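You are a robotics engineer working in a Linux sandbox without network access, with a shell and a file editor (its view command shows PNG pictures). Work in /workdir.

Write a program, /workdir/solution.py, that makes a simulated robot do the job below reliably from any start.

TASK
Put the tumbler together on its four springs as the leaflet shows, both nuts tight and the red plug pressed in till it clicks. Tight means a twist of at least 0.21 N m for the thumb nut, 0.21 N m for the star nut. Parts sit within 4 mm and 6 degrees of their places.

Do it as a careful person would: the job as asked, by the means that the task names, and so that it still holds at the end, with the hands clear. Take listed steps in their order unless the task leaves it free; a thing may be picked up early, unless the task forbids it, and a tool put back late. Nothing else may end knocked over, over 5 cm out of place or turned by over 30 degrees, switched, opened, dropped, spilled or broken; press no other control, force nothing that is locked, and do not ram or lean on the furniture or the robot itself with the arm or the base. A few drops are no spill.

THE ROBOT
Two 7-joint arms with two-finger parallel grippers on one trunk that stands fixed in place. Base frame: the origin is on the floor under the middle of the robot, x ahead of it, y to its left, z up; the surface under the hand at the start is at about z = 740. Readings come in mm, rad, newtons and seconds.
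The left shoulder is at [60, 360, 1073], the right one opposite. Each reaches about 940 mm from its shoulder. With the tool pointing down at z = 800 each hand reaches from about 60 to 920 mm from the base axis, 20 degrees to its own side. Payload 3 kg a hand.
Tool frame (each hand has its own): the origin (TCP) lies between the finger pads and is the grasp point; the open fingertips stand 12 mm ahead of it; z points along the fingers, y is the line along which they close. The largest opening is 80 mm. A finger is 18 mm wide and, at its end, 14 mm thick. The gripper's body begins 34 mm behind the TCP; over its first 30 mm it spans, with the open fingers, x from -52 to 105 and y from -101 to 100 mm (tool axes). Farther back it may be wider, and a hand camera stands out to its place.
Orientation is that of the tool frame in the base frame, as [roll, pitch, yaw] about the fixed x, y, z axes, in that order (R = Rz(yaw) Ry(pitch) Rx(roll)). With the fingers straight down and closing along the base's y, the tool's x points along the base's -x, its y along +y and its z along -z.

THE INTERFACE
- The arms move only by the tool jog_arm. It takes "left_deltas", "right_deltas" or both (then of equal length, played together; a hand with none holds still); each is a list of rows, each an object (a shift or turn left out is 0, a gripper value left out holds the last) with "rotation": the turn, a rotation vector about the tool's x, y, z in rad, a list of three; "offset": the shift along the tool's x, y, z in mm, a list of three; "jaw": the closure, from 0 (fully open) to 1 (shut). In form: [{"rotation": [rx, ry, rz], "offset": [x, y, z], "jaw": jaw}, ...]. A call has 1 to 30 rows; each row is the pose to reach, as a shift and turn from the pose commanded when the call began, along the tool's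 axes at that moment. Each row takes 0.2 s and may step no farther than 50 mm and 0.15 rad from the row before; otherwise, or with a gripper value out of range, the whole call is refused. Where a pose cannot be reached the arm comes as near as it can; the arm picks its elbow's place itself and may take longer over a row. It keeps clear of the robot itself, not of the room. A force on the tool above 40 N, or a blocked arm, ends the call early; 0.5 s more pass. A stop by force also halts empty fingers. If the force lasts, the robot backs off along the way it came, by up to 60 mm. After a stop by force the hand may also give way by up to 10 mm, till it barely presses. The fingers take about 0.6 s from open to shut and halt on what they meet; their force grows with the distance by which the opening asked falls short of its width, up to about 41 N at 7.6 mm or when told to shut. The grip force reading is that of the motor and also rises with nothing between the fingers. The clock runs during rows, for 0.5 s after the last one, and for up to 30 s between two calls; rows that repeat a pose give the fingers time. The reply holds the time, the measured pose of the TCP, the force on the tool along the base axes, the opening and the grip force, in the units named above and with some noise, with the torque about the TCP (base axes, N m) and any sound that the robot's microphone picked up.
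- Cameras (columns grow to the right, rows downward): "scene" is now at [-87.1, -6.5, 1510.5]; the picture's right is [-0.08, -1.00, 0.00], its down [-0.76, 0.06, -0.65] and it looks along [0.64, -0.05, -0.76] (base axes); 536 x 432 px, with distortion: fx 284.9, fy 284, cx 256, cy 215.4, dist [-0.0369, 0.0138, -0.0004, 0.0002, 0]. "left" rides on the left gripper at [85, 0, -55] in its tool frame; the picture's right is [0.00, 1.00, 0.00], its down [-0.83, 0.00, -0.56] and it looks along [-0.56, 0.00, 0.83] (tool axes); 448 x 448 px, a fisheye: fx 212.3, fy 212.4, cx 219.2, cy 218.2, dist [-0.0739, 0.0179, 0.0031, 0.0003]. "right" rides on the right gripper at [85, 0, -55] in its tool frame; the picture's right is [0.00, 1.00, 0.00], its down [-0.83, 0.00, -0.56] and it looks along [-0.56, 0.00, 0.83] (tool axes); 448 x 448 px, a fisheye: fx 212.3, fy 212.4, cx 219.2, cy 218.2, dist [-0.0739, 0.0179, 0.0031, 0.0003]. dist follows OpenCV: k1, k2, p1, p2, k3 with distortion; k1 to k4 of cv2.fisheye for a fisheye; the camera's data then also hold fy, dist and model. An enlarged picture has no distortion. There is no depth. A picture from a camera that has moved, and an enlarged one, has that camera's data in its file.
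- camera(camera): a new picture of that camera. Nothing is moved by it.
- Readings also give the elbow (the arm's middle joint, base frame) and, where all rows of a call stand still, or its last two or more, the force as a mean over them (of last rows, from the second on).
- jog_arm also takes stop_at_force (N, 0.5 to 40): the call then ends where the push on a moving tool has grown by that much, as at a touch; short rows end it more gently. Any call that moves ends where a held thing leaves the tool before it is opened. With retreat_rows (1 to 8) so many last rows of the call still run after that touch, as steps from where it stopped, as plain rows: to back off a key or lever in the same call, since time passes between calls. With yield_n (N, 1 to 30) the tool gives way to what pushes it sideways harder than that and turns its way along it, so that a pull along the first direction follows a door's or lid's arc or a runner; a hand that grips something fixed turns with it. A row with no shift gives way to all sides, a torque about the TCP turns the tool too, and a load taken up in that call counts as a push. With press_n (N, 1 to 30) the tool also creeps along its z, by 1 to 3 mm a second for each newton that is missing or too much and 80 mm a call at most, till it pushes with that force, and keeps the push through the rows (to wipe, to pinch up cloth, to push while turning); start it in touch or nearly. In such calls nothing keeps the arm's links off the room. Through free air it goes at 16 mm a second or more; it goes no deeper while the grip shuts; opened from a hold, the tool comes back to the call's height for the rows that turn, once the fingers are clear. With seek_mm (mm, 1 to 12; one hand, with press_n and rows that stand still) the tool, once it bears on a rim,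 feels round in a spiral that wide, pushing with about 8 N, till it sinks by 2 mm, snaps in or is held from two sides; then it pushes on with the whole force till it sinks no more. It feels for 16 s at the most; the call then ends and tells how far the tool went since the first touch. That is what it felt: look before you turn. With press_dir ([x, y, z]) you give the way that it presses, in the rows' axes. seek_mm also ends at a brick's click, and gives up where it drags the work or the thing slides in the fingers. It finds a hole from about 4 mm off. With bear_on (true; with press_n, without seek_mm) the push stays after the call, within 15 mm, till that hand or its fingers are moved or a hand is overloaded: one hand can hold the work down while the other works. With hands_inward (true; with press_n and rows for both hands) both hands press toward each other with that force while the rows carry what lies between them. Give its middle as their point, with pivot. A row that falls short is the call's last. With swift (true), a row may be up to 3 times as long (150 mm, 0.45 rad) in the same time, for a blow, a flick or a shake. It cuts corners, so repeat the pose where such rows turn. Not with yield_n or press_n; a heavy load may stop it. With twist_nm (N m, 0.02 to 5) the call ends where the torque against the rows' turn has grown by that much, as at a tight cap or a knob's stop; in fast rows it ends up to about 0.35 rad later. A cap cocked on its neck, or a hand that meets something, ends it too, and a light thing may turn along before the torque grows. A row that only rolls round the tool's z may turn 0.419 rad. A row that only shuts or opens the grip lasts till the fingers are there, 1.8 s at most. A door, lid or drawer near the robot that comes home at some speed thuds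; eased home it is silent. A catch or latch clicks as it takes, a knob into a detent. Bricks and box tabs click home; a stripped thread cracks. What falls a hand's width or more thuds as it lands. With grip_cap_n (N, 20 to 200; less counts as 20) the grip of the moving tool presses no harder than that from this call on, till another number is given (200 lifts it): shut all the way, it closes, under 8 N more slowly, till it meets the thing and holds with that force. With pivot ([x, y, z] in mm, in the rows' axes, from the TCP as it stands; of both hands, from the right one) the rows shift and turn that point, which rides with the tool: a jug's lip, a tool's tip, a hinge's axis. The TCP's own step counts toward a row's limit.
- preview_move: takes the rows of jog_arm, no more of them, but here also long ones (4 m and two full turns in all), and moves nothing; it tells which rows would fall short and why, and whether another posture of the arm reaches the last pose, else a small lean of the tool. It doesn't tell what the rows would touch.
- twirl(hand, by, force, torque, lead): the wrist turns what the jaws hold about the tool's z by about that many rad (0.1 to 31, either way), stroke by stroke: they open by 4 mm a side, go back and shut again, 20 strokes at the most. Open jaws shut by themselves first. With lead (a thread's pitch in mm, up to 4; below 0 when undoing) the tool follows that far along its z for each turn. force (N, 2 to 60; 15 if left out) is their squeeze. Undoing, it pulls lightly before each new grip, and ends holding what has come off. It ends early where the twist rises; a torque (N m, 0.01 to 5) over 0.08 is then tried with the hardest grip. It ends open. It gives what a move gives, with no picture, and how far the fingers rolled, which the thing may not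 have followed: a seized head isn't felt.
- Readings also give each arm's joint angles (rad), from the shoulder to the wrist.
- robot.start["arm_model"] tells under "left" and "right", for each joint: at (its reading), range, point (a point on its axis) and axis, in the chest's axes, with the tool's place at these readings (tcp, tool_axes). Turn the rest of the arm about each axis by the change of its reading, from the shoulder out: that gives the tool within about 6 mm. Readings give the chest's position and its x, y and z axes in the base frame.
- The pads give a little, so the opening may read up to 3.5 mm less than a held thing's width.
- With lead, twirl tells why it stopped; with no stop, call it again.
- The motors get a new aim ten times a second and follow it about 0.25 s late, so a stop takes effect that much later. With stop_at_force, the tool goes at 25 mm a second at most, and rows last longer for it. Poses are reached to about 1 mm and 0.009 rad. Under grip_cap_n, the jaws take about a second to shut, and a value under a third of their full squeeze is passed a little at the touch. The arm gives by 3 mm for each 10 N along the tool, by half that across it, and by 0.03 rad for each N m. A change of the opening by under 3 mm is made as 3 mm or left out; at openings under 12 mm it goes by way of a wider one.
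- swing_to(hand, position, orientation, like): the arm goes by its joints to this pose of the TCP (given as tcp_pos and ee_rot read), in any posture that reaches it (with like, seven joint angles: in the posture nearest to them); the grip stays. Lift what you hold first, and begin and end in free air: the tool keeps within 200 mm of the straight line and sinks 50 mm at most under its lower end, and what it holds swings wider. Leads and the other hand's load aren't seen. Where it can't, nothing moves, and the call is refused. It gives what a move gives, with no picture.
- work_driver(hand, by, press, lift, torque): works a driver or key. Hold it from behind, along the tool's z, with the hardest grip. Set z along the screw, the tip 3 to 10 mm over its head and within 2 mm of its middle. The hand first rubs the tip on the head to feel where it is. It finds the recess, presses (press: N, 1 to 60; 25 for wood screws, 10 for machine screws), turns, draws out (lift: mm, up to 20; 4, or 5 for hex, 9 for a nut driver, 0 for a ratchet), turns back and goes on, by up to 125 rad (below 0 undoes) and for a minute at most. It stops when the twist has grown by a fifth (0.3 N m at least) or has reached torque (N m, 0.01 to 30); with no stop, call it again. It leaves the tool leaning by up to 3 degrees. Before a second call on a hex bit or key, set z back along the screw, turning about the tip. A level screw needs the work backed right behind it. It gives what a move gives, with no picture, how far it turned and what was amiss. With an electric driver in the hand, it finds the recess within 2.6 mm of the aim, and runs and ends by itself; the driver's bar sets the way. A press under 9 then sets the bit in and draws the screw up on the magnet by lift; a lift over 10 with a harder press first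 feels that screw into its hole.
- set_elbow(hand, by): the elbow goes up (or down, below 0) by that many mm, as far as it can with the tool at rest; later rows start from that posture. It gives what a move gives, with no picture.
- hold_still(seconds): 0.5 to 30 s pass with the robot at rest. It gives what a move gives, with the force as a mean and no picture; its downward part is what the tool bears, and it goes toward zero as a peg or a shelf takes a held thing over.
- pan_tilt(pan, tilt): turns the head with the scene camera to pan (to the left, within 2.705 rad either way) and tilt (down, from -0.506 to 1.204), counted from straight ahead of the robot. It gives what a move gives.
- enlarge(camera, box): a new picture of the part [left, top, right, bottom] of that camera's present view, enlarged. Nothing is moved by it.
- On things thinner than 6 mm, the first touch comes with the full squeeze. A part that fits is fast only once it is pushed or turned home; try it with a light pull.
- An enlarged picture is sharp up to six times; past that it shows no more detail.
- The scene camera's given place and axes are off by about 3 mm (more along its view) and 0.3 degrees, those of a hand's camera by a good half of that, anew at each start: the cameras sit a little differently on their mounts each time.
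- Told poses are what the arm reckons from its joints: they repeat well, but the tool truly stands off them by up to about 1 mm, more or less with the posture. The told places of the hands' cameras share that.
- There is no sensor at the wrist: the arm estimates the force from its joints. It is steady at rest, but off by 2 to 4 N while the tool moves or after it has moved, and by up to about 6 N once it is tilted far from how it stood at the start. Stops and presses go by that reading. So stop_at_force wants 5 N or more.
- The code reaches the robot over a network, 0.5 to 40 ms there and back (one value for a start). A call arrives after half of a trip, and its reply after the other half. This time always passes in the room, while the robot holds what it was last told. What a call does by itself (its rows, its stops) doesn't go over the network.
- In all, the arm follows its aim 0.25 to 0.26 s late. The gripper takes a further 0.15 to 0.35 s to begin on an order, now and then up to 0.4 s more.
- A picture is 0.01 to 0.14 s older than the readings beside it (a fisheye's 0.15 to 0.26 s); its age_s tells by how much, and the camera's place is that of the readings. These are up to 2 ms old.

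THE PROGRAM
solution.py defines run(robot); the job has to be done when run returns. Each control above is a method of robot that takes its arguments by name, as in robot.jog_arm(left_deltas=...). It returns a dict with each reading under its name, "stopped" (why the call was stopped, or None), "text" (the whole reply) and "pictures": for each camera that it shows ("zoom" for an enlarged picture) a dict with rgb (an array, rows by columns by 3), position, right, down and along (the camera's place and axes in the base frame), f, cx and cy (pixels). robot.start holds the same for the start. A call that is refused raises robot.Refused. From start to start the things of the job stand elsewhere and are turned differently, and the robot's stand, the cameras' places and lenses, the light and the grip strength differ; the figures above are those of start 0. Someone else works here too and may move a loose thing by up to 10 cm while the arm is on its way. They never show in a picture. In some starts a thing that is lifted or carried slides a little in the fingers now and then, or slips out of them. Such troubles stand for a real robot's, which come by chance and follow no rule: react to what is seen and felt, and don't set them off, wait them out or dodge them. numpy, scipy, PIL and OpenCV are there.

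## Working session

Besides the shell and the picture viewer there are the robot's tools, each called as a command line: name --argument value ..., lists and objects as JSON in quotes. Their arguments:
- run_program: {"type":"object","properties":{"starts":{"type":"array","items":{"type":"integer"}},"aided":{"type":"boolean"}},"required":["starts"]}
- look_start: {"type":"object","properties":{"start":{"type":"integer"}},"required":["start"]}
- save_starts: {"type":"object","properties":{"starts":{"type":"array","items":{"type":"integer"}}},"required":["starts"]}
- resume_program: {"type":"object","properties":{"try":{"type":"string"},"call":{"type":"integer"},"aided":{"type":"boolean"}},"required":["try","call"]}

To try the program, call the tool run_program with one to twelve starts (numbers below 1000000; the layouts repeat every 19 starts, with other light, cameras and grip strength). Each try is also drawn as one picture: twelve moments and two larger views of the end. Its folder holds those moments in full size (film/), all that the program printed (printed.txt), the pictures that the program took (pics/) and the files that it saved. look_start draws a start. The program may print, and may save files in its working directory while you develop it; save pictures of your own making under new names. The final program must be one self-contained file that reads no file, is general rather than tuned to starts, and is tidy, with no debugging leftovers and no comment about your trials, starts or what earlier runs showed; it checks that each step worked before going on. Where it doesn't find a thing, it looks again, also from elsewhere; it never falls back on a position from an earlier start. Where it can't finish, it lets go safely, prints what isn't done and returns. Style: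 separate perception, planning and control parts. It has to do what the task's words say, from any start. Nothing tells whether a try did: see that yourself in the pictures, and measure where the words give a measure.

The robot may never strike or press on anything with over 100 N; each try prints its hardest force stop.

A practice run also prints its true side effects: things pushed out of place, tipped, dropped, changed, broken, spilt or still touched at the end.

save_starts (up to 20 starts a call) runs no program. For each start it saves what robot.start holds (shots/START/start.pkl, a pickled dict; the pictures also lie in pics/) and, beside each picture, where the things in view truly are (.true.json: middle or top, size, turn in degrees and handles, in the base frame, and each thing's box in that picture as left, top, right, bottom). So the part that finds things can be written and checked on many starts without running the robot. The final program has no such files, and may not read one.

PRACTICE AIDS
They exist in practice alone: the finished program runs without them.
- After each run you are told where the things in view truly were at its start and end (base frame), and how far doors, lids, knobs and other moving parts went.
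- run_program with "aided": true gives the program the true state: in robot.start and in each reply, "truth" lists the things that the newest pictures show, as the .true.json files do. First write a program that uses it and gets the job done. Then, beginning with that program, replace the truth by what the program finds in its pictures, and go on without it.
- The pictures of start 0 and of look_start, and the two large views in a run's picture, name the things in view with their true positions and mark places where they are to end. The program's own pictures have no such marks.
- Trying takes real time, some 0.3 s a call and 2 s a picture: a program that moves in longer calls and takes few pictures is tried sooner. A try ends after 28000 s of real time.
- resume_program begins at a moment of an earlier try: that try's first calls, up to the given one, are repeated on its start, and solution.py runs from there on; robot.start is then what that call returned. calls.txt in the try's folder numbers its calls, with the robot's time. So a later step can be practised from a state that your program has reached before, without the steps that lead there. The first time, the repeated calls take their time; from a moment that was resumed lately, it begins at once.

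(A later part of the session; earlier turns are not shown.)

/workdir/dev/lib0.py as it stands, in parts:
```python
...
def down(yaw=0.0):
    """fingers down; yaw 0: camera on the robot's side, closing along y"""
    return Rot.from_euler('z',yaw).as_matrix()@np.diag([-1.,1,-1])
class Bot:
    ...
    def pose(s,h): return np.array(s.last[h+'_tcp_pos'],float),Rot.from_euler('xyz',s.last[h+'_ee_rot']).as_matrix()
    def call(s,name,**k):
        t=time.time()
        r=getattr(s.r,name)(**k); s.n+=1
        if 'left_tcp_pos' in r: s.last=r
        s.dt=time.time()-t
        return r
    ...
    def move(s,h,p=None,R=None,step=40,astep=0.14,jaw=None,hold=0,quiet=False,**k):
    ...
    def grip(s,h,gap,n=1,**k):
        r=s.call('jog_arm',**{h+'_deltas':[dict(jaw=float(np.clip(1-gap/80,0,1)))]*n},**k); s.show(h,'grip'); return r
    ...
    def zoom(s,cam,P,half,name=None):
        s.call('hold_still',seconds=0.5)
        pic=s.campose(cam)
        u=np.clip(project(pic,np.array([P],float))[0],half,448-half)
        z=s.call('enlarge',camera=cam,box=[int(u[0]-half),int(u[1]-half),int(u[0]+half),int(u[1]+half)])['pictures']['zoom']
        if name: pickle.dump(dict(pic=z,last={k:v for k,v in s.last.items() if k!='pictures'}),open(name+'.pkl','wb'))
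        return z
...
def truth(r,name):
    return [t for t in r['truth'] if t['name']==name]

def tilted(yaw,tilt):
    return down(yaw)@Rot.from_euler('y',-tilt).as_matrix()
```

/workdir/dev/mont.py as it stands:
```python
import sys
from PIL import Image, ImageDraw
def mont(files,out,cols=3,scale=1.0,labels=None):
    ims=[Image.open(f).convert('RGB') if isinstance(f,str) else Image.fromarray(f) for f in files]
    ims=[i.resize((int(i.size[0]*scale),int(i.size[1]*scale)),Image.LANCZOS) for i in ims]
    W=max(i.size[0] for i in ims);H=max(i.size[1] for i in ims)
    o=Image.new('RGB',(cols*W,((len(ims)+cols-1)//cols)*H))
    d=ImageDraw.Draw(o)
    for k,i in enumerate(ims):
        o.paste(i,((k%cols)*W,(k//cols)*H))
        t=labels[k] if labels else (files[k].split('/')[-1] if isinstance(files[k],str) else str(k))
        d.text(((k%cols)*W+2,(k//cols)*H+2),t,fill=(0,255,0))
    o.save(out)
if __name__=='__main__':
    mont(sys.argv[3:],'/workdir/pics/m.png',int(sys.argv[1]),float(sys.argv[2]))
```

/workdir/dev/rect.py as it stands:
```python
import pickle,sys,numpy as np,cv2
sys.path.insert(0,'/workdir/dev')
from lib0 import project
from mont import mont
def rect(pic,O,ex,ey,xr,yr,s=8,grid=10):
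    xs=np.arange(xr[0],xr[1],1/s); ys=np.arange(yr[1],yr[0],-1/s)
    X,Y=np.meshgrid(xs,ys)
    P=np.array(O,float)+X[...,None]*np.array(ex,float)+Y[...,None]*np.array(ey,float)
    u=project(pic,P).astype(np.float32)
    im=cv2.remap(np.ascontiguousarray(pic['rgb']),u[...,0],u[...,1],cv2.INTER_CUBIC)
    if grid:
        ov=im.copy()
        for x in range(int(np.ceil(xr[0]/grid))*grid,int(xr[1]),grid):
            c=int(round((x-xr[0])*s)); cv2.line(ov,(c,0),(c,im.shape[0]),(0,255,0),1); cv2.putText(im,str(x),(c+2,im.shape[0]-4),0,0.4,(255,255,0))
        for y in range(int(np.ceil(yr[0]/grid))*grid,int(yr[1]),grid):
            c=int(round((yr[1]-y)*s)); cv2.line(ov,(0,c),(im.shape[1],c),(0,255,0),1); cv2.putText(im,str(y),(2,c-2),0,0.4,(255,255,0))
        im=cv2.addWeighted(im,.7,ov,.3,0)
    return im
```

View /workdir/pics/m.png

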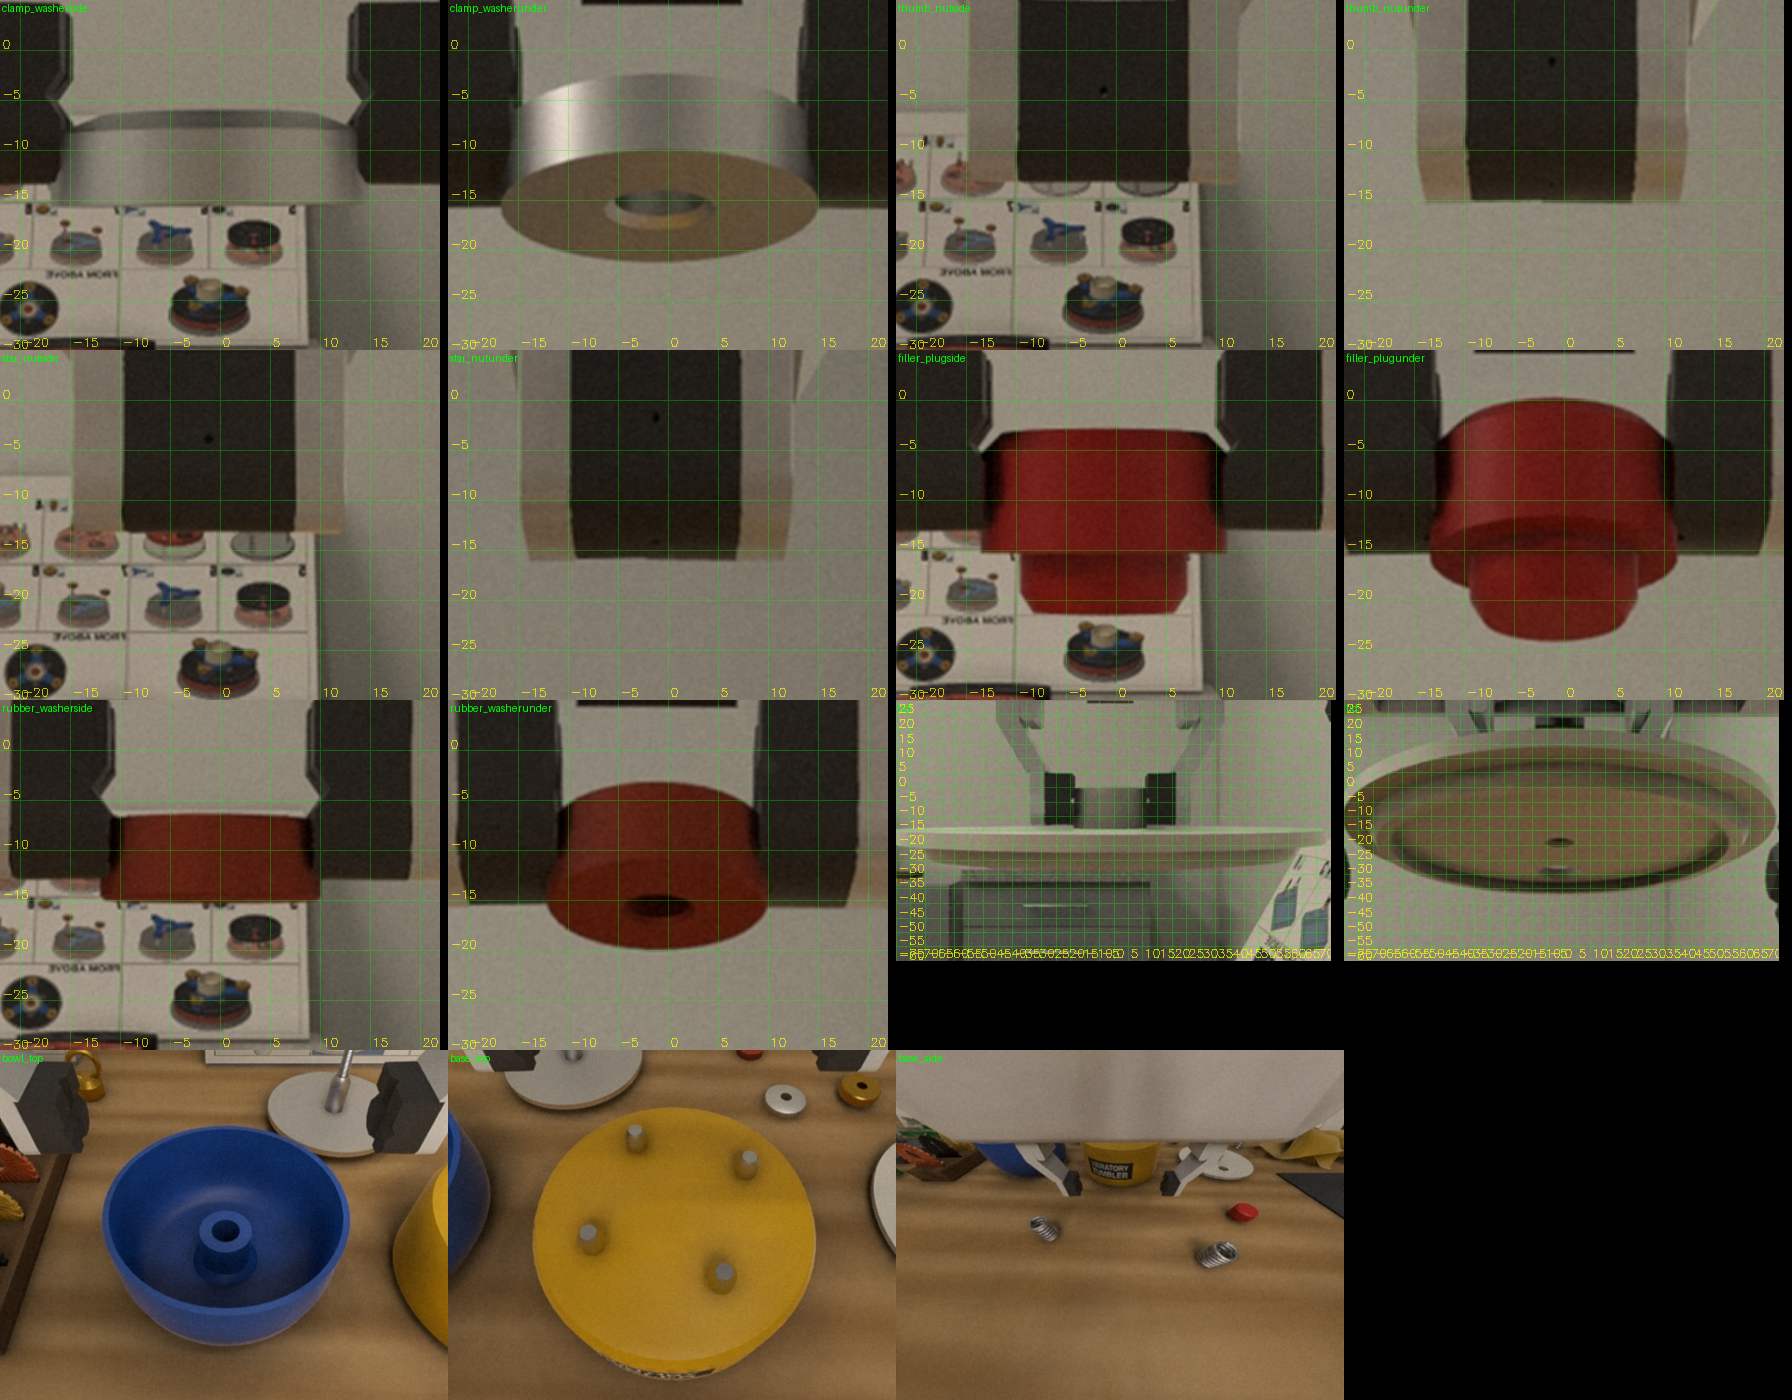

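```bash
cd /workdir; python3 - <<'EOF'
import json,glob
known='tumbler base,coil spring,shaker plate,tumbler bowl,clamp washer,tumbler lid,rubber washer,thumb nut,star nut,filler plug'.split(',')
for s in range(19):
    o={}
    for f in glob.glob(f'shots/{s}/pics/*.true.json'):
        for t in json.load(open(f))['things']:
            if t['name'] not in known and 'pendant' not in t['name']: o[t['name']+str(t.get('centre',t.get('top')))]={k:v for k,v in t.items() if k not in('box','name','centre')}
    print(s,o)
EOF
ls runs/005_start0/film; python3 dev/mont.py 3 1 runs/005_start0/film/0[5-7]*.png runs/003_start0/pics/034_right.png runs/003_start0/pics/028_right.png runs/003_start0/pics/040_left.png
```

```text
0 {}
1 {'cloth[596.0, -467.0, 756.0]': {'corners': [[643.0, -495.0, 752.0], [619.0, -345.0, 741.0], [561.0, -381.0, 748.0], [550.0, -560.0, 752.0]], 'top_z': 789.0, 'own_corners': [[550.0, -560.0, 752.0], [600.0, -549.0, 755.0], [592.0, -360.0, 741.0], [530.0, -453.0, 741.0]], 'lies_open': 0.28}}
2 {'cloth[696.0, -367.0, 756.0]': {'corners': [[743.0, -395.0, 752.0], [719.0, -245.0, 741.0], [660.0, -281.0, 748.0], [649.0, -460.0, 752.0]], 'top_z': 789.0, 'own_corners': [[649.0, -460.0, 752.0], [700.0, -449.0, 755.0], [692.0, -260.0, 741.0], [630.0, -353.0, 741.0]], 'lies_open': 0.28}}
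3 {'cloth[696.0, -417.0, 756.0]': {'corners': [[743.0, -445.0, 752.0], [719.0, -295.0, 741.0], [660.0, -331.0, 748.0], [649.0, -510.0, 752.0]], 'top_z': 789.0, 'own_corners': [[649.0, -510.0, 752.0], [700.0, -499.0, 755.0], [692.0, -310.0, 741.0], [630.0, -403.0, 741.0]], 'lies_open': 0.28}}
4 {'cloth[596.0, -467.0, 756.0]': {'corners': [[643.0, -495.0, 752.0], [619.0, -345.0, 741.0], [560.0, -381.0, 748.0], [549.0, -560.0, 752.0]], 'top_z': 789.0, 'own_corners': [[549.0, -560.0, 752.0], [600.0, -549.0, 755.0], [592.0, -360.0, 741.0], [530.0, -453.0, 741.0]], 'lies_open': 0.28}}
5 {'cloth[696.0, -367.0, 756.0]': {'corners': [[743.0, -395.0, 752.0], [719.0, -245.0, 741.0], [660.0, -281.0, 748.0], [649.0, -460.0, 752.0]], 'top_z': 789.0, 'own_corners': [[649.0, -460.0, 752.0], [700.0, -449.0, 755.0], [692.0, -260.0, 741.0], [630.0, -353.0, 741.0]], 'lies_open': 0.28}}
6 {'cloth[596.0, -367.0, 756.0]': {'corners': [[643.0, -395.0, 752.0], [619.0, -245.0, 741.0], [560.0, -281.0, 748.0], [549.0, -460.0, 752.0]], 'top_z': 789.0, 'own_corners': [[549.0, -460.0, 752.0], [600.0, -449.0, 755.0], [592.0, -260.0, 741.0], [530.0, -353.0, 741.0]], 'lies_open': 0.28}}
7 {}
8 {}
9 {}
10 {'cloth[646.0, -517.0, 756.0]': {'corners': [[693.0, -545.0, 752.0], [669.0, -395.0, 741.0], [611.0, -431.0, 748.0], [600.0, -610.0, 752.0]], 'top_z': 789.0, 'own_corners': [[600.0, -610.0, 752.0], [650.0, -599.0, 755.0], [642.0, -410.0, 741.0], [580.0, -503.0, 741.0]], 'lies_open': 0.28}}
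11 {'cloth[696.0, -417.0, 756.0]': {'corners': [[743.0, -445.0, 752.0], [719.0, -295.0, 741.0], [660.0, -331.0, 748.0], [649.0, -510.0, 752.0]], 'top_z': 789.0, 'own_corners': [[649.0, -510.0, 752.0], [700.0, -499.0, 755.0], [692.0, -310.0, 741.0], [630.0, -403.0, 741.0]], 'lies_open': 0.28}}
12 {'cloth[596.0, -467.0, 756.0]': {'corners': [[643.0, -495.0, 752.0], [619.0, -345.0, 741.0], [560.0, -381.0, 748.0], [549.0, -560.0, 752.0]], 'top_z': 789.0, 'own_corners': [[549.0, -560.0, 752.0], [600.0, -549.0, 755.0], [592.0, -360.0, 741.0], [530.0, -453.0, 741.0]], 'lies_open': 0.28}}
13 {}
14 {'cloth[596.0, -467.0, 756.0]': {'corners': [[643.0, -495.0, 752.0], [619.0, -345.0, 741.0], [560.0, -381.0, 748.0], [549.0, -560.0, 752.0]], 'top_z': 789.0, 'own_corners': [[549.0, -560.0, 752.0], [600.0, -549.0, 755.0], [592.0, -360.0, 741.0], [530.0, -453.0, 741.0]], 'lies_open': 0.28}}
15 {}
16 {}
17 {}
18 {'cloth[596.0, -367.0, 756.0]': {'corners': [[643.0, -395.0, 752.0], [619.0, -245.0, 741.0], [561.0, -281.0, 748.0], [550.0, -460.0, 752.0]], 'top_z': 789.0, 'own_corners': [[550.0, -460.0, 752.0], [600.0, -449.0, 755.0], [592.0, -260.0, 741.0], [530.0, -353.0, 741.0]], 'lies_open': 0.28}}
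00_0s.png
01_12s.png
02_32s.png
03_43s.png
04_55s.png
05_75s.png
06_89s.png
07_108s.png
08_120s.png
09_137s.png
10_164s.png
11_179s.png
```

View /workdir/pics/m.png

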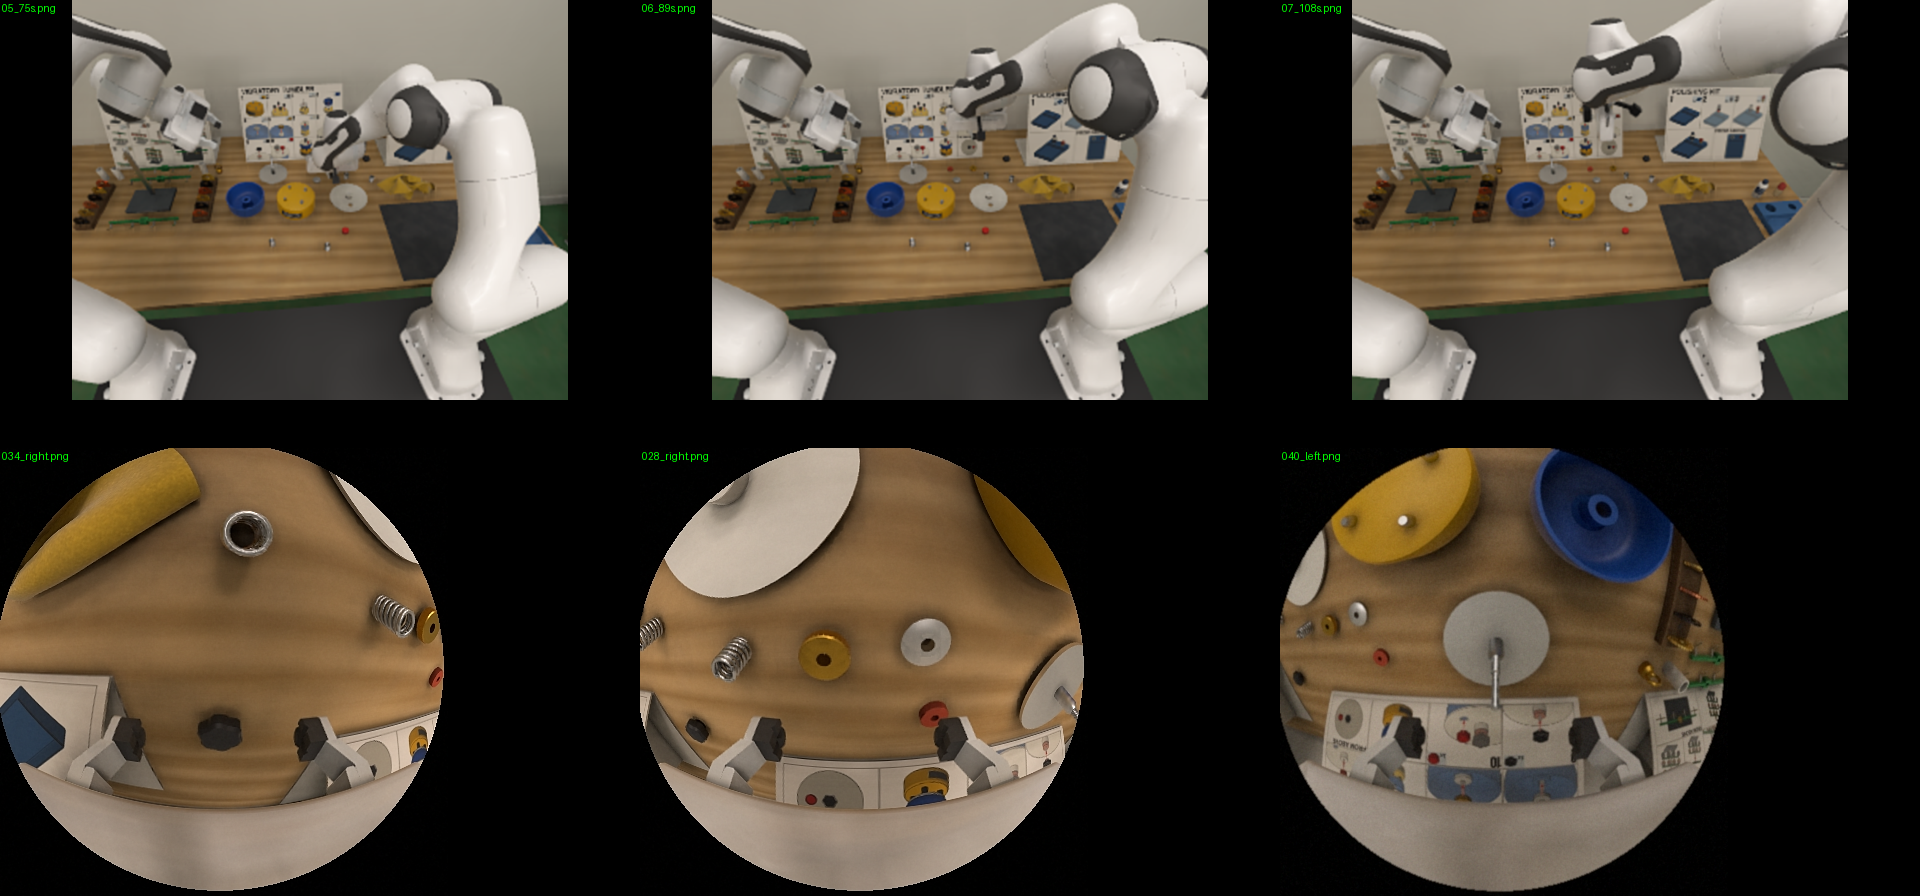

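```bash
cd /workdir; python3 - <<'EOF'
import sys; sys.path.insert(0,'/workdir/dev')
from rect import *
def L(f,O,r,s,yaw=0,g=10):
    d=pickle.load(open(f,'rb')); c,sn=np.cos(np.radians(yaw)),np.sin(np.radians(yaw))
    return rect(d['pic'],O,[c,sn,0],[-sn,c,0],(-r,r),(-r,r),s,g)
ims=[L('runs/005_start0/base_top.pkl',[539,-16,813],75,4,-107),L('runs/005_start0/base_top.pkl',[539,-16,798],75,4,-107),L('runs/005_start0/bowl_top.pkl',[555,165,800],75,4),L('runs/005_start0/bowl_top.pkl',[555,165,775],30,10,0,5)]
d=pickle.load(open('runs/005_start0/tumbler_lid_side.pkl','rb'))
ims.append(rect(d['pic'],d['last']['right_tcp_pos'],[1,0,0],[0,0,1],(-25,75),(-45,10),6,5))
d=pickle.load(open('runs/005_start0/tumbler_lid_under.pkl','rb'))
ims.append(rect(d['pic'],np.array(d['last']['right_tcp_pos'])+[0,0,-17],[1,0,0],[0,1,0],(-75,75),(-75,75),4,10))
mont(ims,'pics/m.png',3,1)
EOF
```

```text
(no output)
```

View /workdir/pics/m.png

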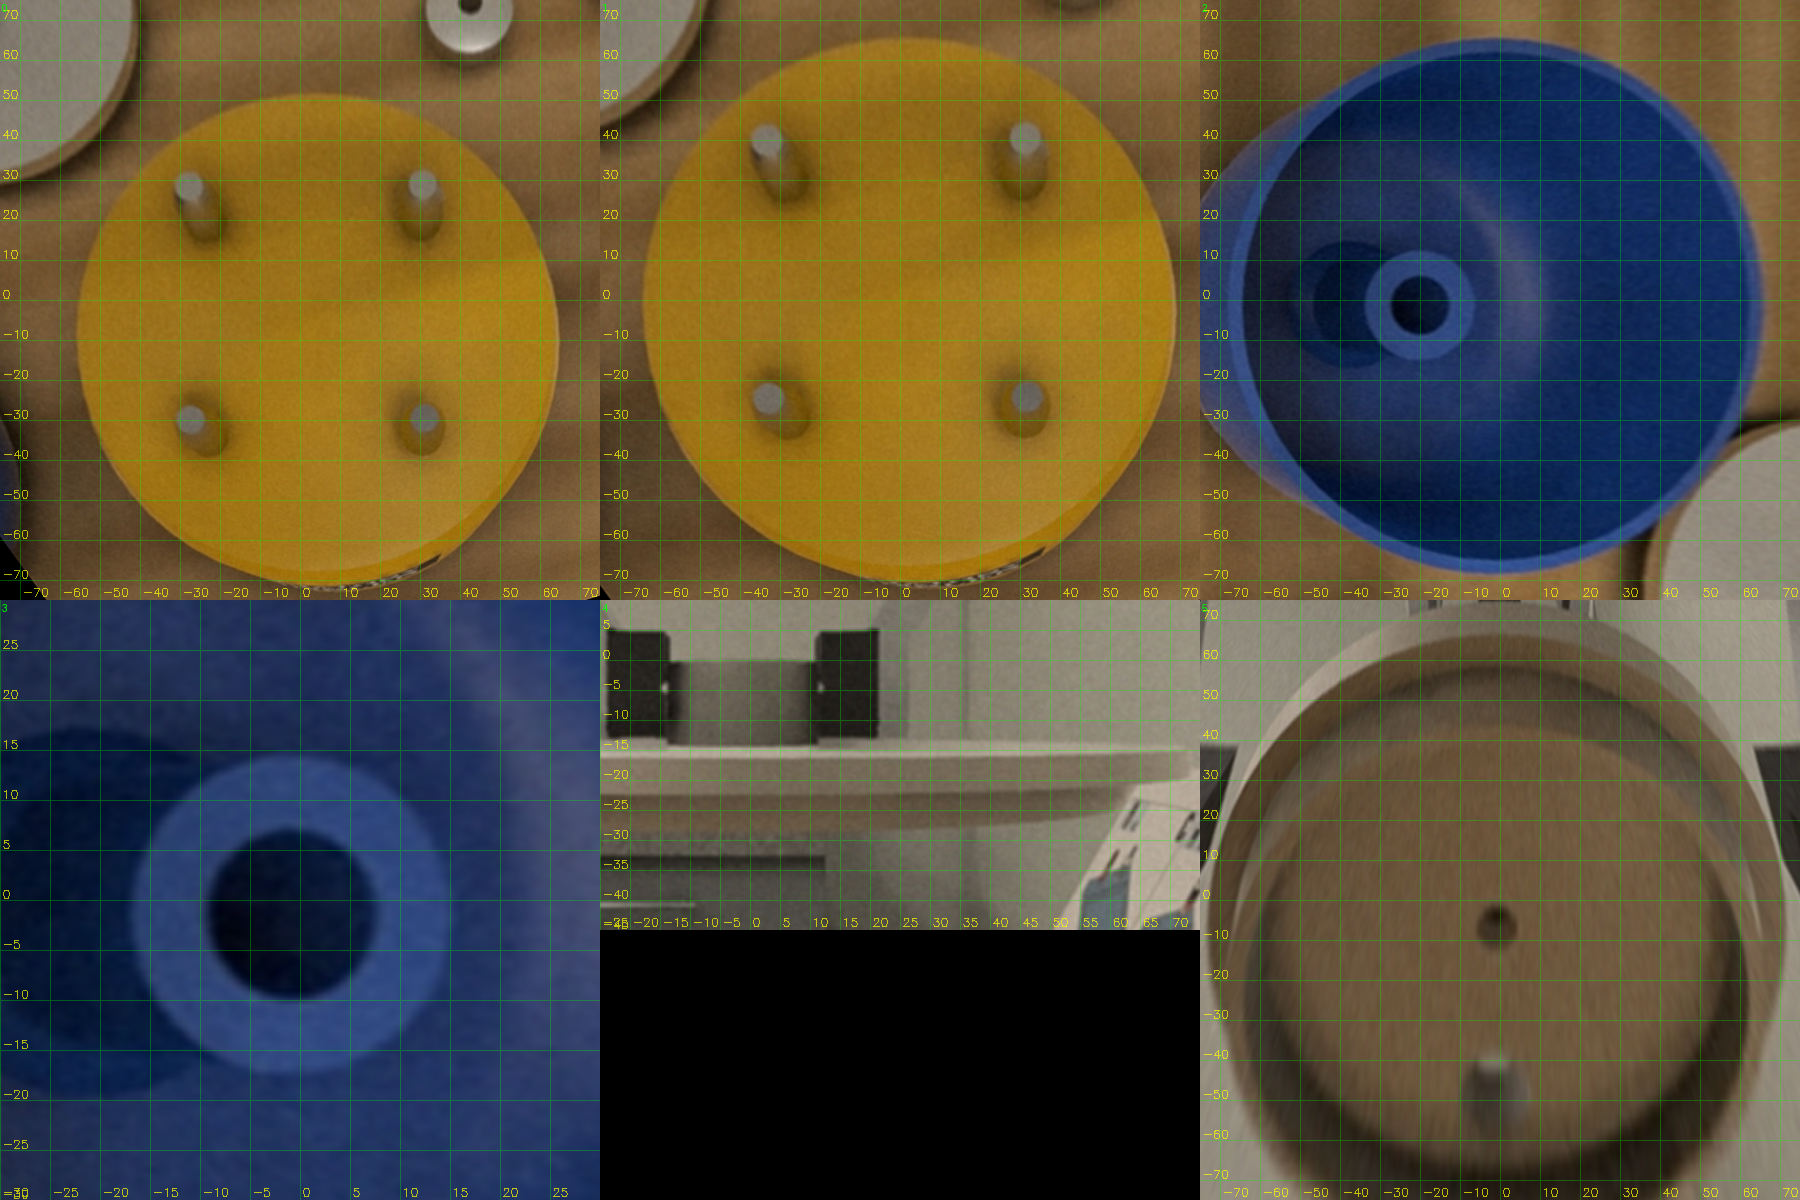

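```bash
cd /workdir; cat >> dev/lib0.py <<'EOF'
def fine(b,h,p,R=None,tol=0.25):
    R=b.cmd[h][1] if R is None else R
    p=np.array(p,float)
    for i in range(4):
        q,Q=b.pose(h)
        e=p-q; 
        if i and np.linalg.norm(e)<tol: break
        if np.linalg.norm(e)>3: b.move(h,p,R,hold=1)
        else:
            b.move(h,b.cmd[h][0]+e,R,hold=1); b.cmd[h]=(p,R)
def TT(b,name,cam='scene'):
    r=b.call('camera',camera=cam)
    t=truth(r,name); print('  truth',name,[(x['centre'],x['yaw'],x['tilt'],x['foot_top_z']) for x in t]); return t
def tell(b,cam='left'):
    r=b.call('camera',camera=cam)
    for t in r['truth']:
        if 'pendant' not in t['name'] and 'centre' in t and t['centre'][2]>775: print('   T',t['name'],t['centre'],t.get('yaw'),t.get('tilt'),t.get('foot_top_z'))
def watch(b,h,S,dist=220,yaw=None,elev=0.0):
    yaw=(-np.pi/2 if h=='left' else np.pi/2) if yaw is None else yaw
    R=tilted(yaw,np.radians(50)-elev)
    d=np.array([np.cos(yaw)*np.cos(elev),np.sin(yaw)*np.cos(elev),-np.sin(elev)])
    b.move(h,np.array(S)-d*dist-R@np.array([85,0,-55.]),R)
EOF
cat > dev/e4.py <<'EOF'
def run(robot):
    b=Bot(robot)
    B=truth(robot.start,'tumbler base')[0]; C=np.array(B['centre'][:2]); a=np.radians(B['yaw'])
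    pegs=[C+42*np.array([np.cos(a+np.pi/4+k*np.pi/2),np.sin(a+np.pi/4+k*np.pi/2)]) for k in range(4)]
    b.move('left',[540,330,1000])
    h='right'
    for k in range(4):
        b.move(h,[450,-300,950])
        P=[t['centre'] for t in TT(b,'coil spring') if t['centre'][2]<780][0]
        b.move(h,[P[0],P[1],900],down(0),jaw=0.5)
        b.move(h,[P[0],P[1],790])
        fine(b,h,[P[0],P[1],769])
        b.grip(h,0,grip_cap_n=20)
        b.move(h,[P[0],P[1],880])
        b.move(h,[*pegs[k],880])
        fine(b,h,[*pegs[k]+[0.7*k,0],847])
        b.move(h,[*pegs[k]+[0.7*k,0],824],step=3,stop_at_force=6)
        b.grip(h,34)
        b.move(h,[*pegs[k],920])
        tell(b,h)
    b.move(h,[450,-300,1000])
    h='left'
    t=TT(b,'shaker plate')[0]; P=t['centre']; dy=np.radians((B['yaw']-t['yaw']+45)%90-45)
    b.move(h,[P[0],P[1],950],down(0),jaw=0.6)
    fine(b,h,[P[0],P[1],880])
    b.move(h,[P[0],P[1],810],step=5,stop_at_force=6)
    print('palm touch')
    fine(b,h,[P[0],P[1],840])
    b.grip(h,0,grip_cap_n=200)
    b.move(h,[P[0],P[1],960])
    b.move(h,[*C,960],down(dy))
    watch(b,'right',[*C,840],260)
    fine(b,h,[*C,933])
    b.zoom('right',[*C,840],70)
    b.move(h,[*C,912],step=3,stop_at_force=8)
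    b.zoom('right',[*C,840],70)
    b.grip(h,30)
    b.move(h,[*C,990])
    b.zoom('right',[*C,840],70)
    tell(b,'right')
EOF
cat dev/lib0.py dev/e4.py > solution.py
```

```text
(no output)
```

run_program --starts '[0]' --aided true

```text
start 0: the program ran to its end; ended at 118 s after 103 calls; force stops 0; side effects: none; picture: runs/006_start0/film.png
truly, at the start (base frame, mm): tumbler base middle [539.0, -16.0, 776.0], turned -107.0 degrees; coil spring middle [377.0, 72.0, 755.0], turned 113.0 degrees; coil spring middle [346.0, -108.0, 755.0], turned 156.0 degrees; coil spring middle [669.0, -228.0, 755.0], turned 125.0 degrees; coil spring middle [641.0, -326.0, 755.0], turned -132.0 degrees; shaker plate middle [708.0, 69.0, 796.0], turned -100.0 degrees; tumbler bowl middle [555.0, 165.0, 770.0], turned -90.0 degrees; clamp washer middle [664.0, -106.0, 744.0], turned -64.0 degrees; tumbler lid middle [559.0, -217.0, 751.0], turned 179.0 degrees; rubber washer middle [730.0, -86.0, 744.0], turned -168.0 degrees; thumb nut middle [671.0, -166.0, 747.0], turned 42.0 degrees; star nut middle [768.0, -335.0, 749.0], turned -111.0 degrees; filler plug middle [405.0, -178.0, 749.0], turned 134.0 degrees; gold fan pendant middle [577.0, 325.0, 770.0], turned -90.0 degrees; black fan pendant middle [541.0, 325.0, 770.0], turned -90.0 degrees; copper fan pendant middle [613.0, 325.0, 770.0], turned -90.0 degrees
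truly, at the end (base frame, mm): tumbler base middle [539.0, -16.0, 776.0], turned -107.0 degrees; coil spring middle [558.0, -54.0, 815.0], turned 113.0 degrees; coil spring middle [576.0, 4.0, 815.0], turned 158.0 degrees; coil spring middle [519.0, 21.0, 815.0], turned 125.0 degrees; coil spring middle [502.0, -36.0, 815.0], turned -131.0 degrees; shaker plate middle [539.0, -16.0, 877.0], turned -108.0 degrees; tumbler bowl middle [555.0, 165.0, 770.0], turned -90.0 degrees; clamp washer middle [664.0, -106.0, 744.0], turned -64.0 degrees; tumbler lid middle [559.0, -217.0, 751.0], turned 179.0 degrees; rubber washer middle [730.0, -86.0, 744.0], turned -168.0 degrees; thumb nut middle [671.0, -166.0, 747.0], turned 42.0 degrees; star nut middle [768.0, -335.0, 749.0], turned -111.0 degrees; filler plug middle [405.0, -178.0, 749.0], turned 134.0 degrees; cloth middle [596.0, -467.0, 756.0], its own corners [[550.0, -560.0, 752.0], [600.0, -549.0, 755.0], [592.0, -360.0, 741.0], [530.0, -453.0, 741.0]], 28% lying open; leaflet middle [894.0, -25.0, 873.0], turned -90.0 degrees; black fan pendant middle [541.0, 325.0, 770.0], turned -90.0 degrees
=98.9 p=[708.5  69.  840.4] err=[ 0.9 -0.3 -0.4] [0. 0. 0.] F=[0.7, 0.0, -1.2] T=[-0.07, -0.1, 0.11] gap=31.4 gf=0.1  dt=1.5
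#85 move left t=99.8 p=[707.4  68.8 840.3] err=[-0.1 -0.2  0.7] [0. 0. 0.] F=[-0.4, -0.5, -0.2] T=[0.03, -0.2, 0.12] gap=31.4 gf=0.0  dt=0.8
#86 grip left t=100.9 p=[707.5  69.  839.1] err=[-0.5  0.  -0.9] [0. 0. 0.] F=[-0.2, -0.1, 0.7] T=[-0.01, -0.19, 0.11] gap=5.4 gf=40.6  dt=1.6
#87 move left t=102.2 p=[706.8  69.  960.5] err=[-1.2  0.   0.5] [0. 0. 0.] F=[-0.1, 0.4, -1.4] T=[0.02, -0.08, 0.07] gap=5.4 gf=40.5  dt=2.5
#88 move left t=103.7 p=[537.5 -15.8 959.4] err=[-1.5  0.2 -0.6] [ 0.001 -0.003 -0.001] F=[1.4, -0.4, -4.3] T=[0.03, 0.15, 0.09] gap=5.4 gf=40.8  dt=3.1
#89 move right t=107.0 p=[ 538.4 -178.3  869.9] err=[-0.6  0.9  0.1] [ 0.003 -0.     0.001] F=[1.2, -1.5, 0.3] T=[-0.12, 0.01, -0.04] gap=34.6 gf=0.2  dt=6.6
#90 move left t=107.9 p=[537.9 -16.1 932.1] err=[-1.1 -0.1 -0.9] [ 0.001 -0.002 -0.001] F=[0.5, -1.7, -3.1] T=[0.15, -0.03, 0.13] gap=5.4 gf=41.2  dt=1.6
#91 move left t=108.8 p=[539.1 -15.9 933.5] err=[-1.  -0.  -0.4] [ 0.001 -0.002 -0.001] F=[0.1, -0.9, -3.8] T=[0.13, -0.07, 0.03] gap=5.4 gf=41.1  dt=1.6
#92 move left t=109.8 p=[539.  -15.9 932.7] err=[0.1 0.2 0.2] [ 0.001 -0.002 -0.001] F=[-0.5, -1.7, -3.7] T=[0.19, -0.17, 0.01] gap=5.4 gf=40.9  dt=1.7
#93 move left t=110.7 p=[539.  -16.  932.8] err=[ 0.   0.1 -0.5] [ 0.001 -0.002 -0.001] F=[-0.5, -1.7, -3.7] T=[0.18, -0.16, 0.01] gap=5.4 gf=41.2  dt=2.2
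#96 move left t=113.7 p=[538.5 -16.5 920.4] err=[0. 0. 0.] [0. 0. 0.] F=[-1.2, -0.2, -1.3] T=[-0.01, -0.01, 0.12] gap=5.4 gf=41.0 stopped in row 7 (left hand): the force on the tool changed by as much as was asked; the commanded pose now lies on the row's line, as far along as the tool got dt=4.3
#99 grip left t=115.8 p=[539.8 -16.4 920.7] err=[1.3 0.1 0.3] [0. 0. 0.] F=[0.0, 0.5, 0.1] T=[-0.06, 0.03, 0.12] gap=30.4 gf=0.1  dt=1.8
#100 move left t=116.7 p=[539.3 -15.1 989.9] err=[ 0.3  0.9 -0.1] [-0.    -0.002 -0.001] F=[-0.6, -0.7, -1.8] T=[0.13, -0.13, 0.0] gap=30.4 gf=0.0  dt=1.6
   T tumbler base [539.0, -16.0, 776.0] -107.0 0 [740.0, 813.0]
   T coil spring [558.0, -54.0, 815.0] 113.0 0 [800.0, 830.0]
   T coil spring [576.0, 4.0, 815.0] 158.0 0 [800.0, 830.0]
   T coil spring [519.0, 21.0, 815.0] 125.0 0 [800.0, 830.0]
   T coil spring [502.0, -36.0, 815.0] -131.0 0 [800.0, 830.0]
   T shaker plate [539.0, -16.0, 877.0] -108.0 0 [821.0, 933.0]
   T leaflet [894.0, -25.0, 873.0] -90.0 0 [740.0, 1005.0]
```

```bash
cd /workdir; sed 's/ T=\[[^]]*\]//; s/the force on the tool changed by as much as was asked; the commanded pose now lies on the row.s line, as far along as the tool got/TOUCH/' runs/006_start0/printed.txt | grep -v "^   T" | cut -c1-200 | sed -n '1,36p;68,80p'; python3 dev/mont.py 3 1 runs/006_start0/pics/*zoom.png
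```

```text
#1 move left t=1.3 p=[ 539.8  329.5 1000.7] err=[-0.2 -0.5  0.7] [-0.003 -0.002 -0.002] F=[0.2, -1.6, -0.9] gap=80.0 gf=0.1  dt=1.3
#2 move right t=2.7 p=[ 450.2 -299.6  949.6] err=[ 0.2  0.4 -0.4] [ 0.    -0.004 -0.001] F=[-0.4, -1.2, 0.5] gap=80.0 gf=0.0  dt=1.4
  truth coil spring [([377.0, 72.0, 755.0], 113.0, 0, [740.0, 770.0]), ([346.0, -108.0, 755.0], 156.0, 0, [740.0, 770.0]), ([669.0, -228.0, 755.0], 125.0, 0, [740.0, 770.0]), ([641.0, -326.0, 755.0], 
#4 move right t=5.2 p=[377.   71.9 899.4] err=[ 0.  -0.1 -0.6] [-0.004 -0.002 -0.002] F=[0.3, -1.0, 0.2] gap=40.0 gf=0.1  dt=2.7
#5 move right t=6.3 p=[377.2  72.2 789.9] err=[ 0.2  0.2 -0.1] [-0.001 -0.     0.002] F=[-0.5, -0.3, 0.4] gap=40.0 gf=0.1  dt=1.1
#6 move right t=7.3 p=[377.3  71.3 768.2] err=[ 0.3 -0.7 -0.8] [-0.001 -0.002  0.   ] F=[0.0, -1.4, -0.6] gap=40.0 gf=0.1  dt=1.0
#7 move right t=8.2 p=[377.1  72.5 769.3] err=[ 0.4 -0.2 -0.5] [-0.001 -0.002  0.   ] F=[0.1, -0.7, -0.7] gap=40.0 gf=0.3  dt=0.9
#8 move right t=9.1 p=[377.1  72.5 769.3] err=[0.2 1.  0.6] [-0.001 -0.002  0.   ] F=[0.1, -0.7, -0.6] gap=40.0 gf=0.1  dt=1.6
#9 move right t=10.0 p=[377.1  71.7 769.2] err=[0.2 0.2 0.5] [-0.001 -0.002  0.   ] F=[0.3, 0.3, -0.8] gap=40.0 gf=0.1  dt=0.8
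#10 grip right t=11.7 p=[377.   71.7 768.8] err=[ 0.  -0.3 -0.2] [-0.001 -0.002  0.   ] F=[0.8, -0.6, -0.3] gap=18.2 gf=20.6  dt=2.2
#11 move right t=12.9 p=[376.8  70.8 880. ] err=[-0.2 -1.2  0. ] [-0.001 -0.002  0.   ] F=[0.5, -0.6, -0.1] gap=18.2 gf=20.6  dt=2.4
#12 move right t=14.6 p=[558.2 -53.6 880.6] err=[-0.5 -0.5  0.6] [ 0.002 -0.002  0.002] F=[0.7, 0.2, 0.5] gap=18.2 gf=20.8  dt=3.9
#13 move right t=15.5 p=[558.8 -53.3 847. ] err=[ 0.1 -0.2  0. ] [-0.001 -0.002  0.   ] F=[1.2, -1.1, 0.2] gap=18.2 gf=20.3  dt=2.5
#14 move right t=17.7 p=[559.1 -53.3 829. ] err=[0. 0. 0.] [0. 0. 0.] F=[0.7, -0.6, 0.8] gap=18.2 gf=20.2 stopped in row 8 (right hand): TOUCH dt=4.0
#15 grip right t=18.6 p=[559.1 -53.3 829. ] err=[0. 0. 0.] [0. 0. 0.] F=[0.7, -0.6, 0.8] gap=34.2 gf=0.0  dt=1.1
#16 move right t=19.7 p=[558.  -53.3 919.8] err=[-0.7 -0.2 -0.2] [0.002 0.    0.   ] F=[0.5, -0.3, 0.6] gap=34.2 gf=0.0  dt=1.0
#18 move right t=21.7 p=[ 449.8 -299.9  950.2] err=[-0.2  0.1  0.2] [ 0.003 -0.002  0.001] F=[1.0, -0.5, 0.7] gap=34.2 gf=0.1  dt=1.7
  truth coil spring [([558.0, -54.0, 815.0], 113.0, 0, [800.0, 830.0]), ([346.0, -108.0, 755.0], 156.0, 0, [740.0, 770.0]), ([669.0, -228.0, 755.0], 125.0, 0, [740.0, 770.0]), ([641.0, -326.0, 755.0],
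#20 move right t=23.4 p=[ 344.2 -108.4  900.2] err=[-1.8 -0.4  0.2] [ 0.    -0.003 -0.002] F=[0.5, -1.3, 0.0] gap=40.3 gf=0.1  dt=1.7
#21 move right t=24.6 p=[ 344.9 -107.7  790.4] err=[-1.1  0.3  0.4] [-0.004  0.002 -0.   ] F=[-0.5, -1.0, 0.8] gap=40.3 gf=0.1  dt=1.1
#22 move right t=25.5 p=[ 344.9 -108.4  769.3] err=[-1.1 -0.4  0.3] [-0.002  0.002 -0.   ] F=[0.2, -0.8, 0.2] gap=40.3 gf=0.0  dt=1.0
#23 move right t=26.4 p=[ 346.2 -107.6  769.2] err=[-0.9  0.   0.5] [-0.002  0.    -0.   ] F=[-0.2, -0.6, 0.4] gap=40.3 gf=0.2  dt=0.9
#24 move right t=27.3 p=[ 346.  -108.1  768.7] err=[ 0.2  0.3 -0.1] [-0.002  0.002 -0.   ] F=[0.5, 0.1, 1.0] gap=40.3 gf=0.0  dt=0.8
#25 move right t=28.2 p=[ 346.1 -108.1  768.8] err=[ 0.1 -0.2 -0.5] [-0.002  0.    -0.   ] F=[0.5, 0.2, 1.0] gap=40.3 gf=0.2  dt=1.6
#26 grip right t=30.2 p=[ 346.1 -108.1  768.8] err=[ 0.1 -0.1 -0.2] [-0.002  0.    -0.   ] F=[0.4, 0.0, 1.0] gap=18.2 gf=21.7  dt=2.3
#27 move right t=31.3 p=[ 346.1 -108.2  879.5] err=[ 0.1 -0.2 -0.5] [-0.002  0.002 -0.002] F=[1.2, 0.1, -0.6] gap=18.2 gf=21.7  dt=2.6
#28 move right t=33.2 p=[576.5   3.9 879.5] err=[ 0.4  0.2 -0.5] [-0.002  0.    -0.   ] F=[-0.6, -0.7, -0.9] gap=18.2 gf=21.4  dt=4.9
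#29 move right t=34.1 p=[576.8   3.3 846.7] err=[ 0.  -0.4 -0.3] [-0.002  0.    -0.   ] F=[1.0, -1.2, -0.1] gap=18.2 gf=22.1  dt=2.7
#30 move right t=35.0 p=[577.    4.4 846.5] err=[ 0.2  0.3 -0.8] [-0.002  0.    -0.   ] F=[0.6, -0.8, 0.3] gap=18.2 gf=22.4  dt=1.6
#31 move right t=36.0 p=[576.9   3.1 847.9] err=[0.3 0.1 0.4] [-0.002  0.    -0.   ] F=[0.0, 0.1, -0.4] gap=18.2 gf=21.7  dt=1.7
#32 move right t=36.9 p=[576.5   4.2 846.5] err=[-0.2 -0.1  0.4] [-0.002  0.    -0.   ] F=[0.5, -0.7, -0.3] gap=18.2 gf=21.4  dt=1.4
#33 move right t=39.1 p=[576.9   4.5 828.8] err=[0. 0. 0.] [0. 0. 0.] F=[0.5, -1.3, 0.8] gap=18.2 gf=21.8 stopped in row 8 (right hand): TOUCH dt=4.6
#34 grip right t=40.2 p=[576.9   4.5 828.7] err=[ 0.   0.  -0.1] [0. 0. 0.] F=[0.4, -1.2, 0.7] gap=34.2 gf=0.1  dt=2.2
#35 move right t=41.4 p=[575.4   2.5 920.4] err=[-0.7 -1.2  0.4] [0. 0. 0.] F=[1.0, -1.2, 0.6] gap=34.2 gf=0.0  dt=1.1
#37 move right t=43.9 p=[ 449.4 -300.8  949.8] err=[-0.6 -0.8 -0.2] [0.001 0.    0.001] F=[0.3, -0.5, 0.1] gap=34.2 gf=0.1  dt=2.3
  truth coil spring [([558.0, -54.0, 815.0], 113.0, 0, [800.0, 830.0]), ([577.0, 4.0, 815.0], 157.0, 0, [800.0, 830.0]), ([669.0, -228.0, 755.0], 125.0, 0, [740.0, 770.0]), ([641.0, -326.0, 755.0], -1
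#71 move right t=83.3 p=[503.3 -35.6 829. ] err=[0. 0. 0.] [0. 0. 0.] F=[0.0, -1.1, 0.5] gap=19.5 gf=20.1 stopped in row 8 (right hand): TOUCH dt=4.2
#72 grip right t=84.3 p=[503.3 -35.6 829. ] err=[0. 0. 0.] [0. 0. 0.] F=[0.2, -1.2, 0.4] gap=34.6 gf=0.1  dt=1.8
#73 move right t=85.4 p=[501.2 -35.2 919.9] err=[-0.7  0.5 -0.1] [ 0.    -0.001  0.   ] F=[0.3, -0.8, 0.9] gap=34.6 gf=0.0  dt=1.1
#75 move right t=87.5 p=[ 448.8 -298.9 1000.5] err=[-1.2  1.1  0.5] [ 0.001 -0.001  0.002] F=[0.2, 0.2, 0.7] gap=34.6 gf=0.0  dt=2.3
  truth shaker plate [([708.0, 69.0, 796.0], -100.0, 0, [740.0, 852.0])]
#77 move left t=89.7 p=[707.8  68.4 949.8] err=[-0.2 -0.6 -0.2] [0.004 0.005 0.004] F=[-0.1, -1.0, -0.3] gap=31.4 gf=0.1  dt=2.1
#78 move left t=90.8 p=[708.1  68.  880. ] err=[ 0.1 -1.   0. ] [-0.001  0.002  0.002] F=[0.1, 0.0, -0.8] gap=31.4 gf=0.0  dt=1.1
#79 move left t=91.7 p=[708.1  69.2 880.3] err=[ 0.2 -0.8  0.3] [-0.001  0.002  0.002] F=[-0.8, -0.4, 0.1] gap=31.4 gf=0.0  dt=0.8
#80 move left t=92.6 p=[708.1  69.1 880.2] err=[0.2 0.3 0.5] [-0.001  0.002  0.002] F=[-0.7, -0.5, 0.0] gap=31.4 gf=0.1  dt=0.9
#81 move left t=96.1 p=[707.7  68.6 817.8] err=[0. 0. 0.] [0. 0. 0.] F=[1.2, -1.0, 0.7] gap=31.4 gf=0.0 stopped in row 14 (left hand): TOUCH dt=4.3
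palm touch
#82 move left t=97.0 p=[707.6  70.1 840.5] err=[-0.4  1.1  0.5] [0. 0. 0.] F=[-0.2, 0.4, -1.2] gap=31.4 gf=0.1  dt=1.1
#83 move left t=98.0 p=[708.4  68.7 839.2] err=[ 0.   0.8 -0.3] [0. 0. 0.] F=[-0.6, 0.4, -1.2] gap=31.4 gf=0.2  dt=1.0
```

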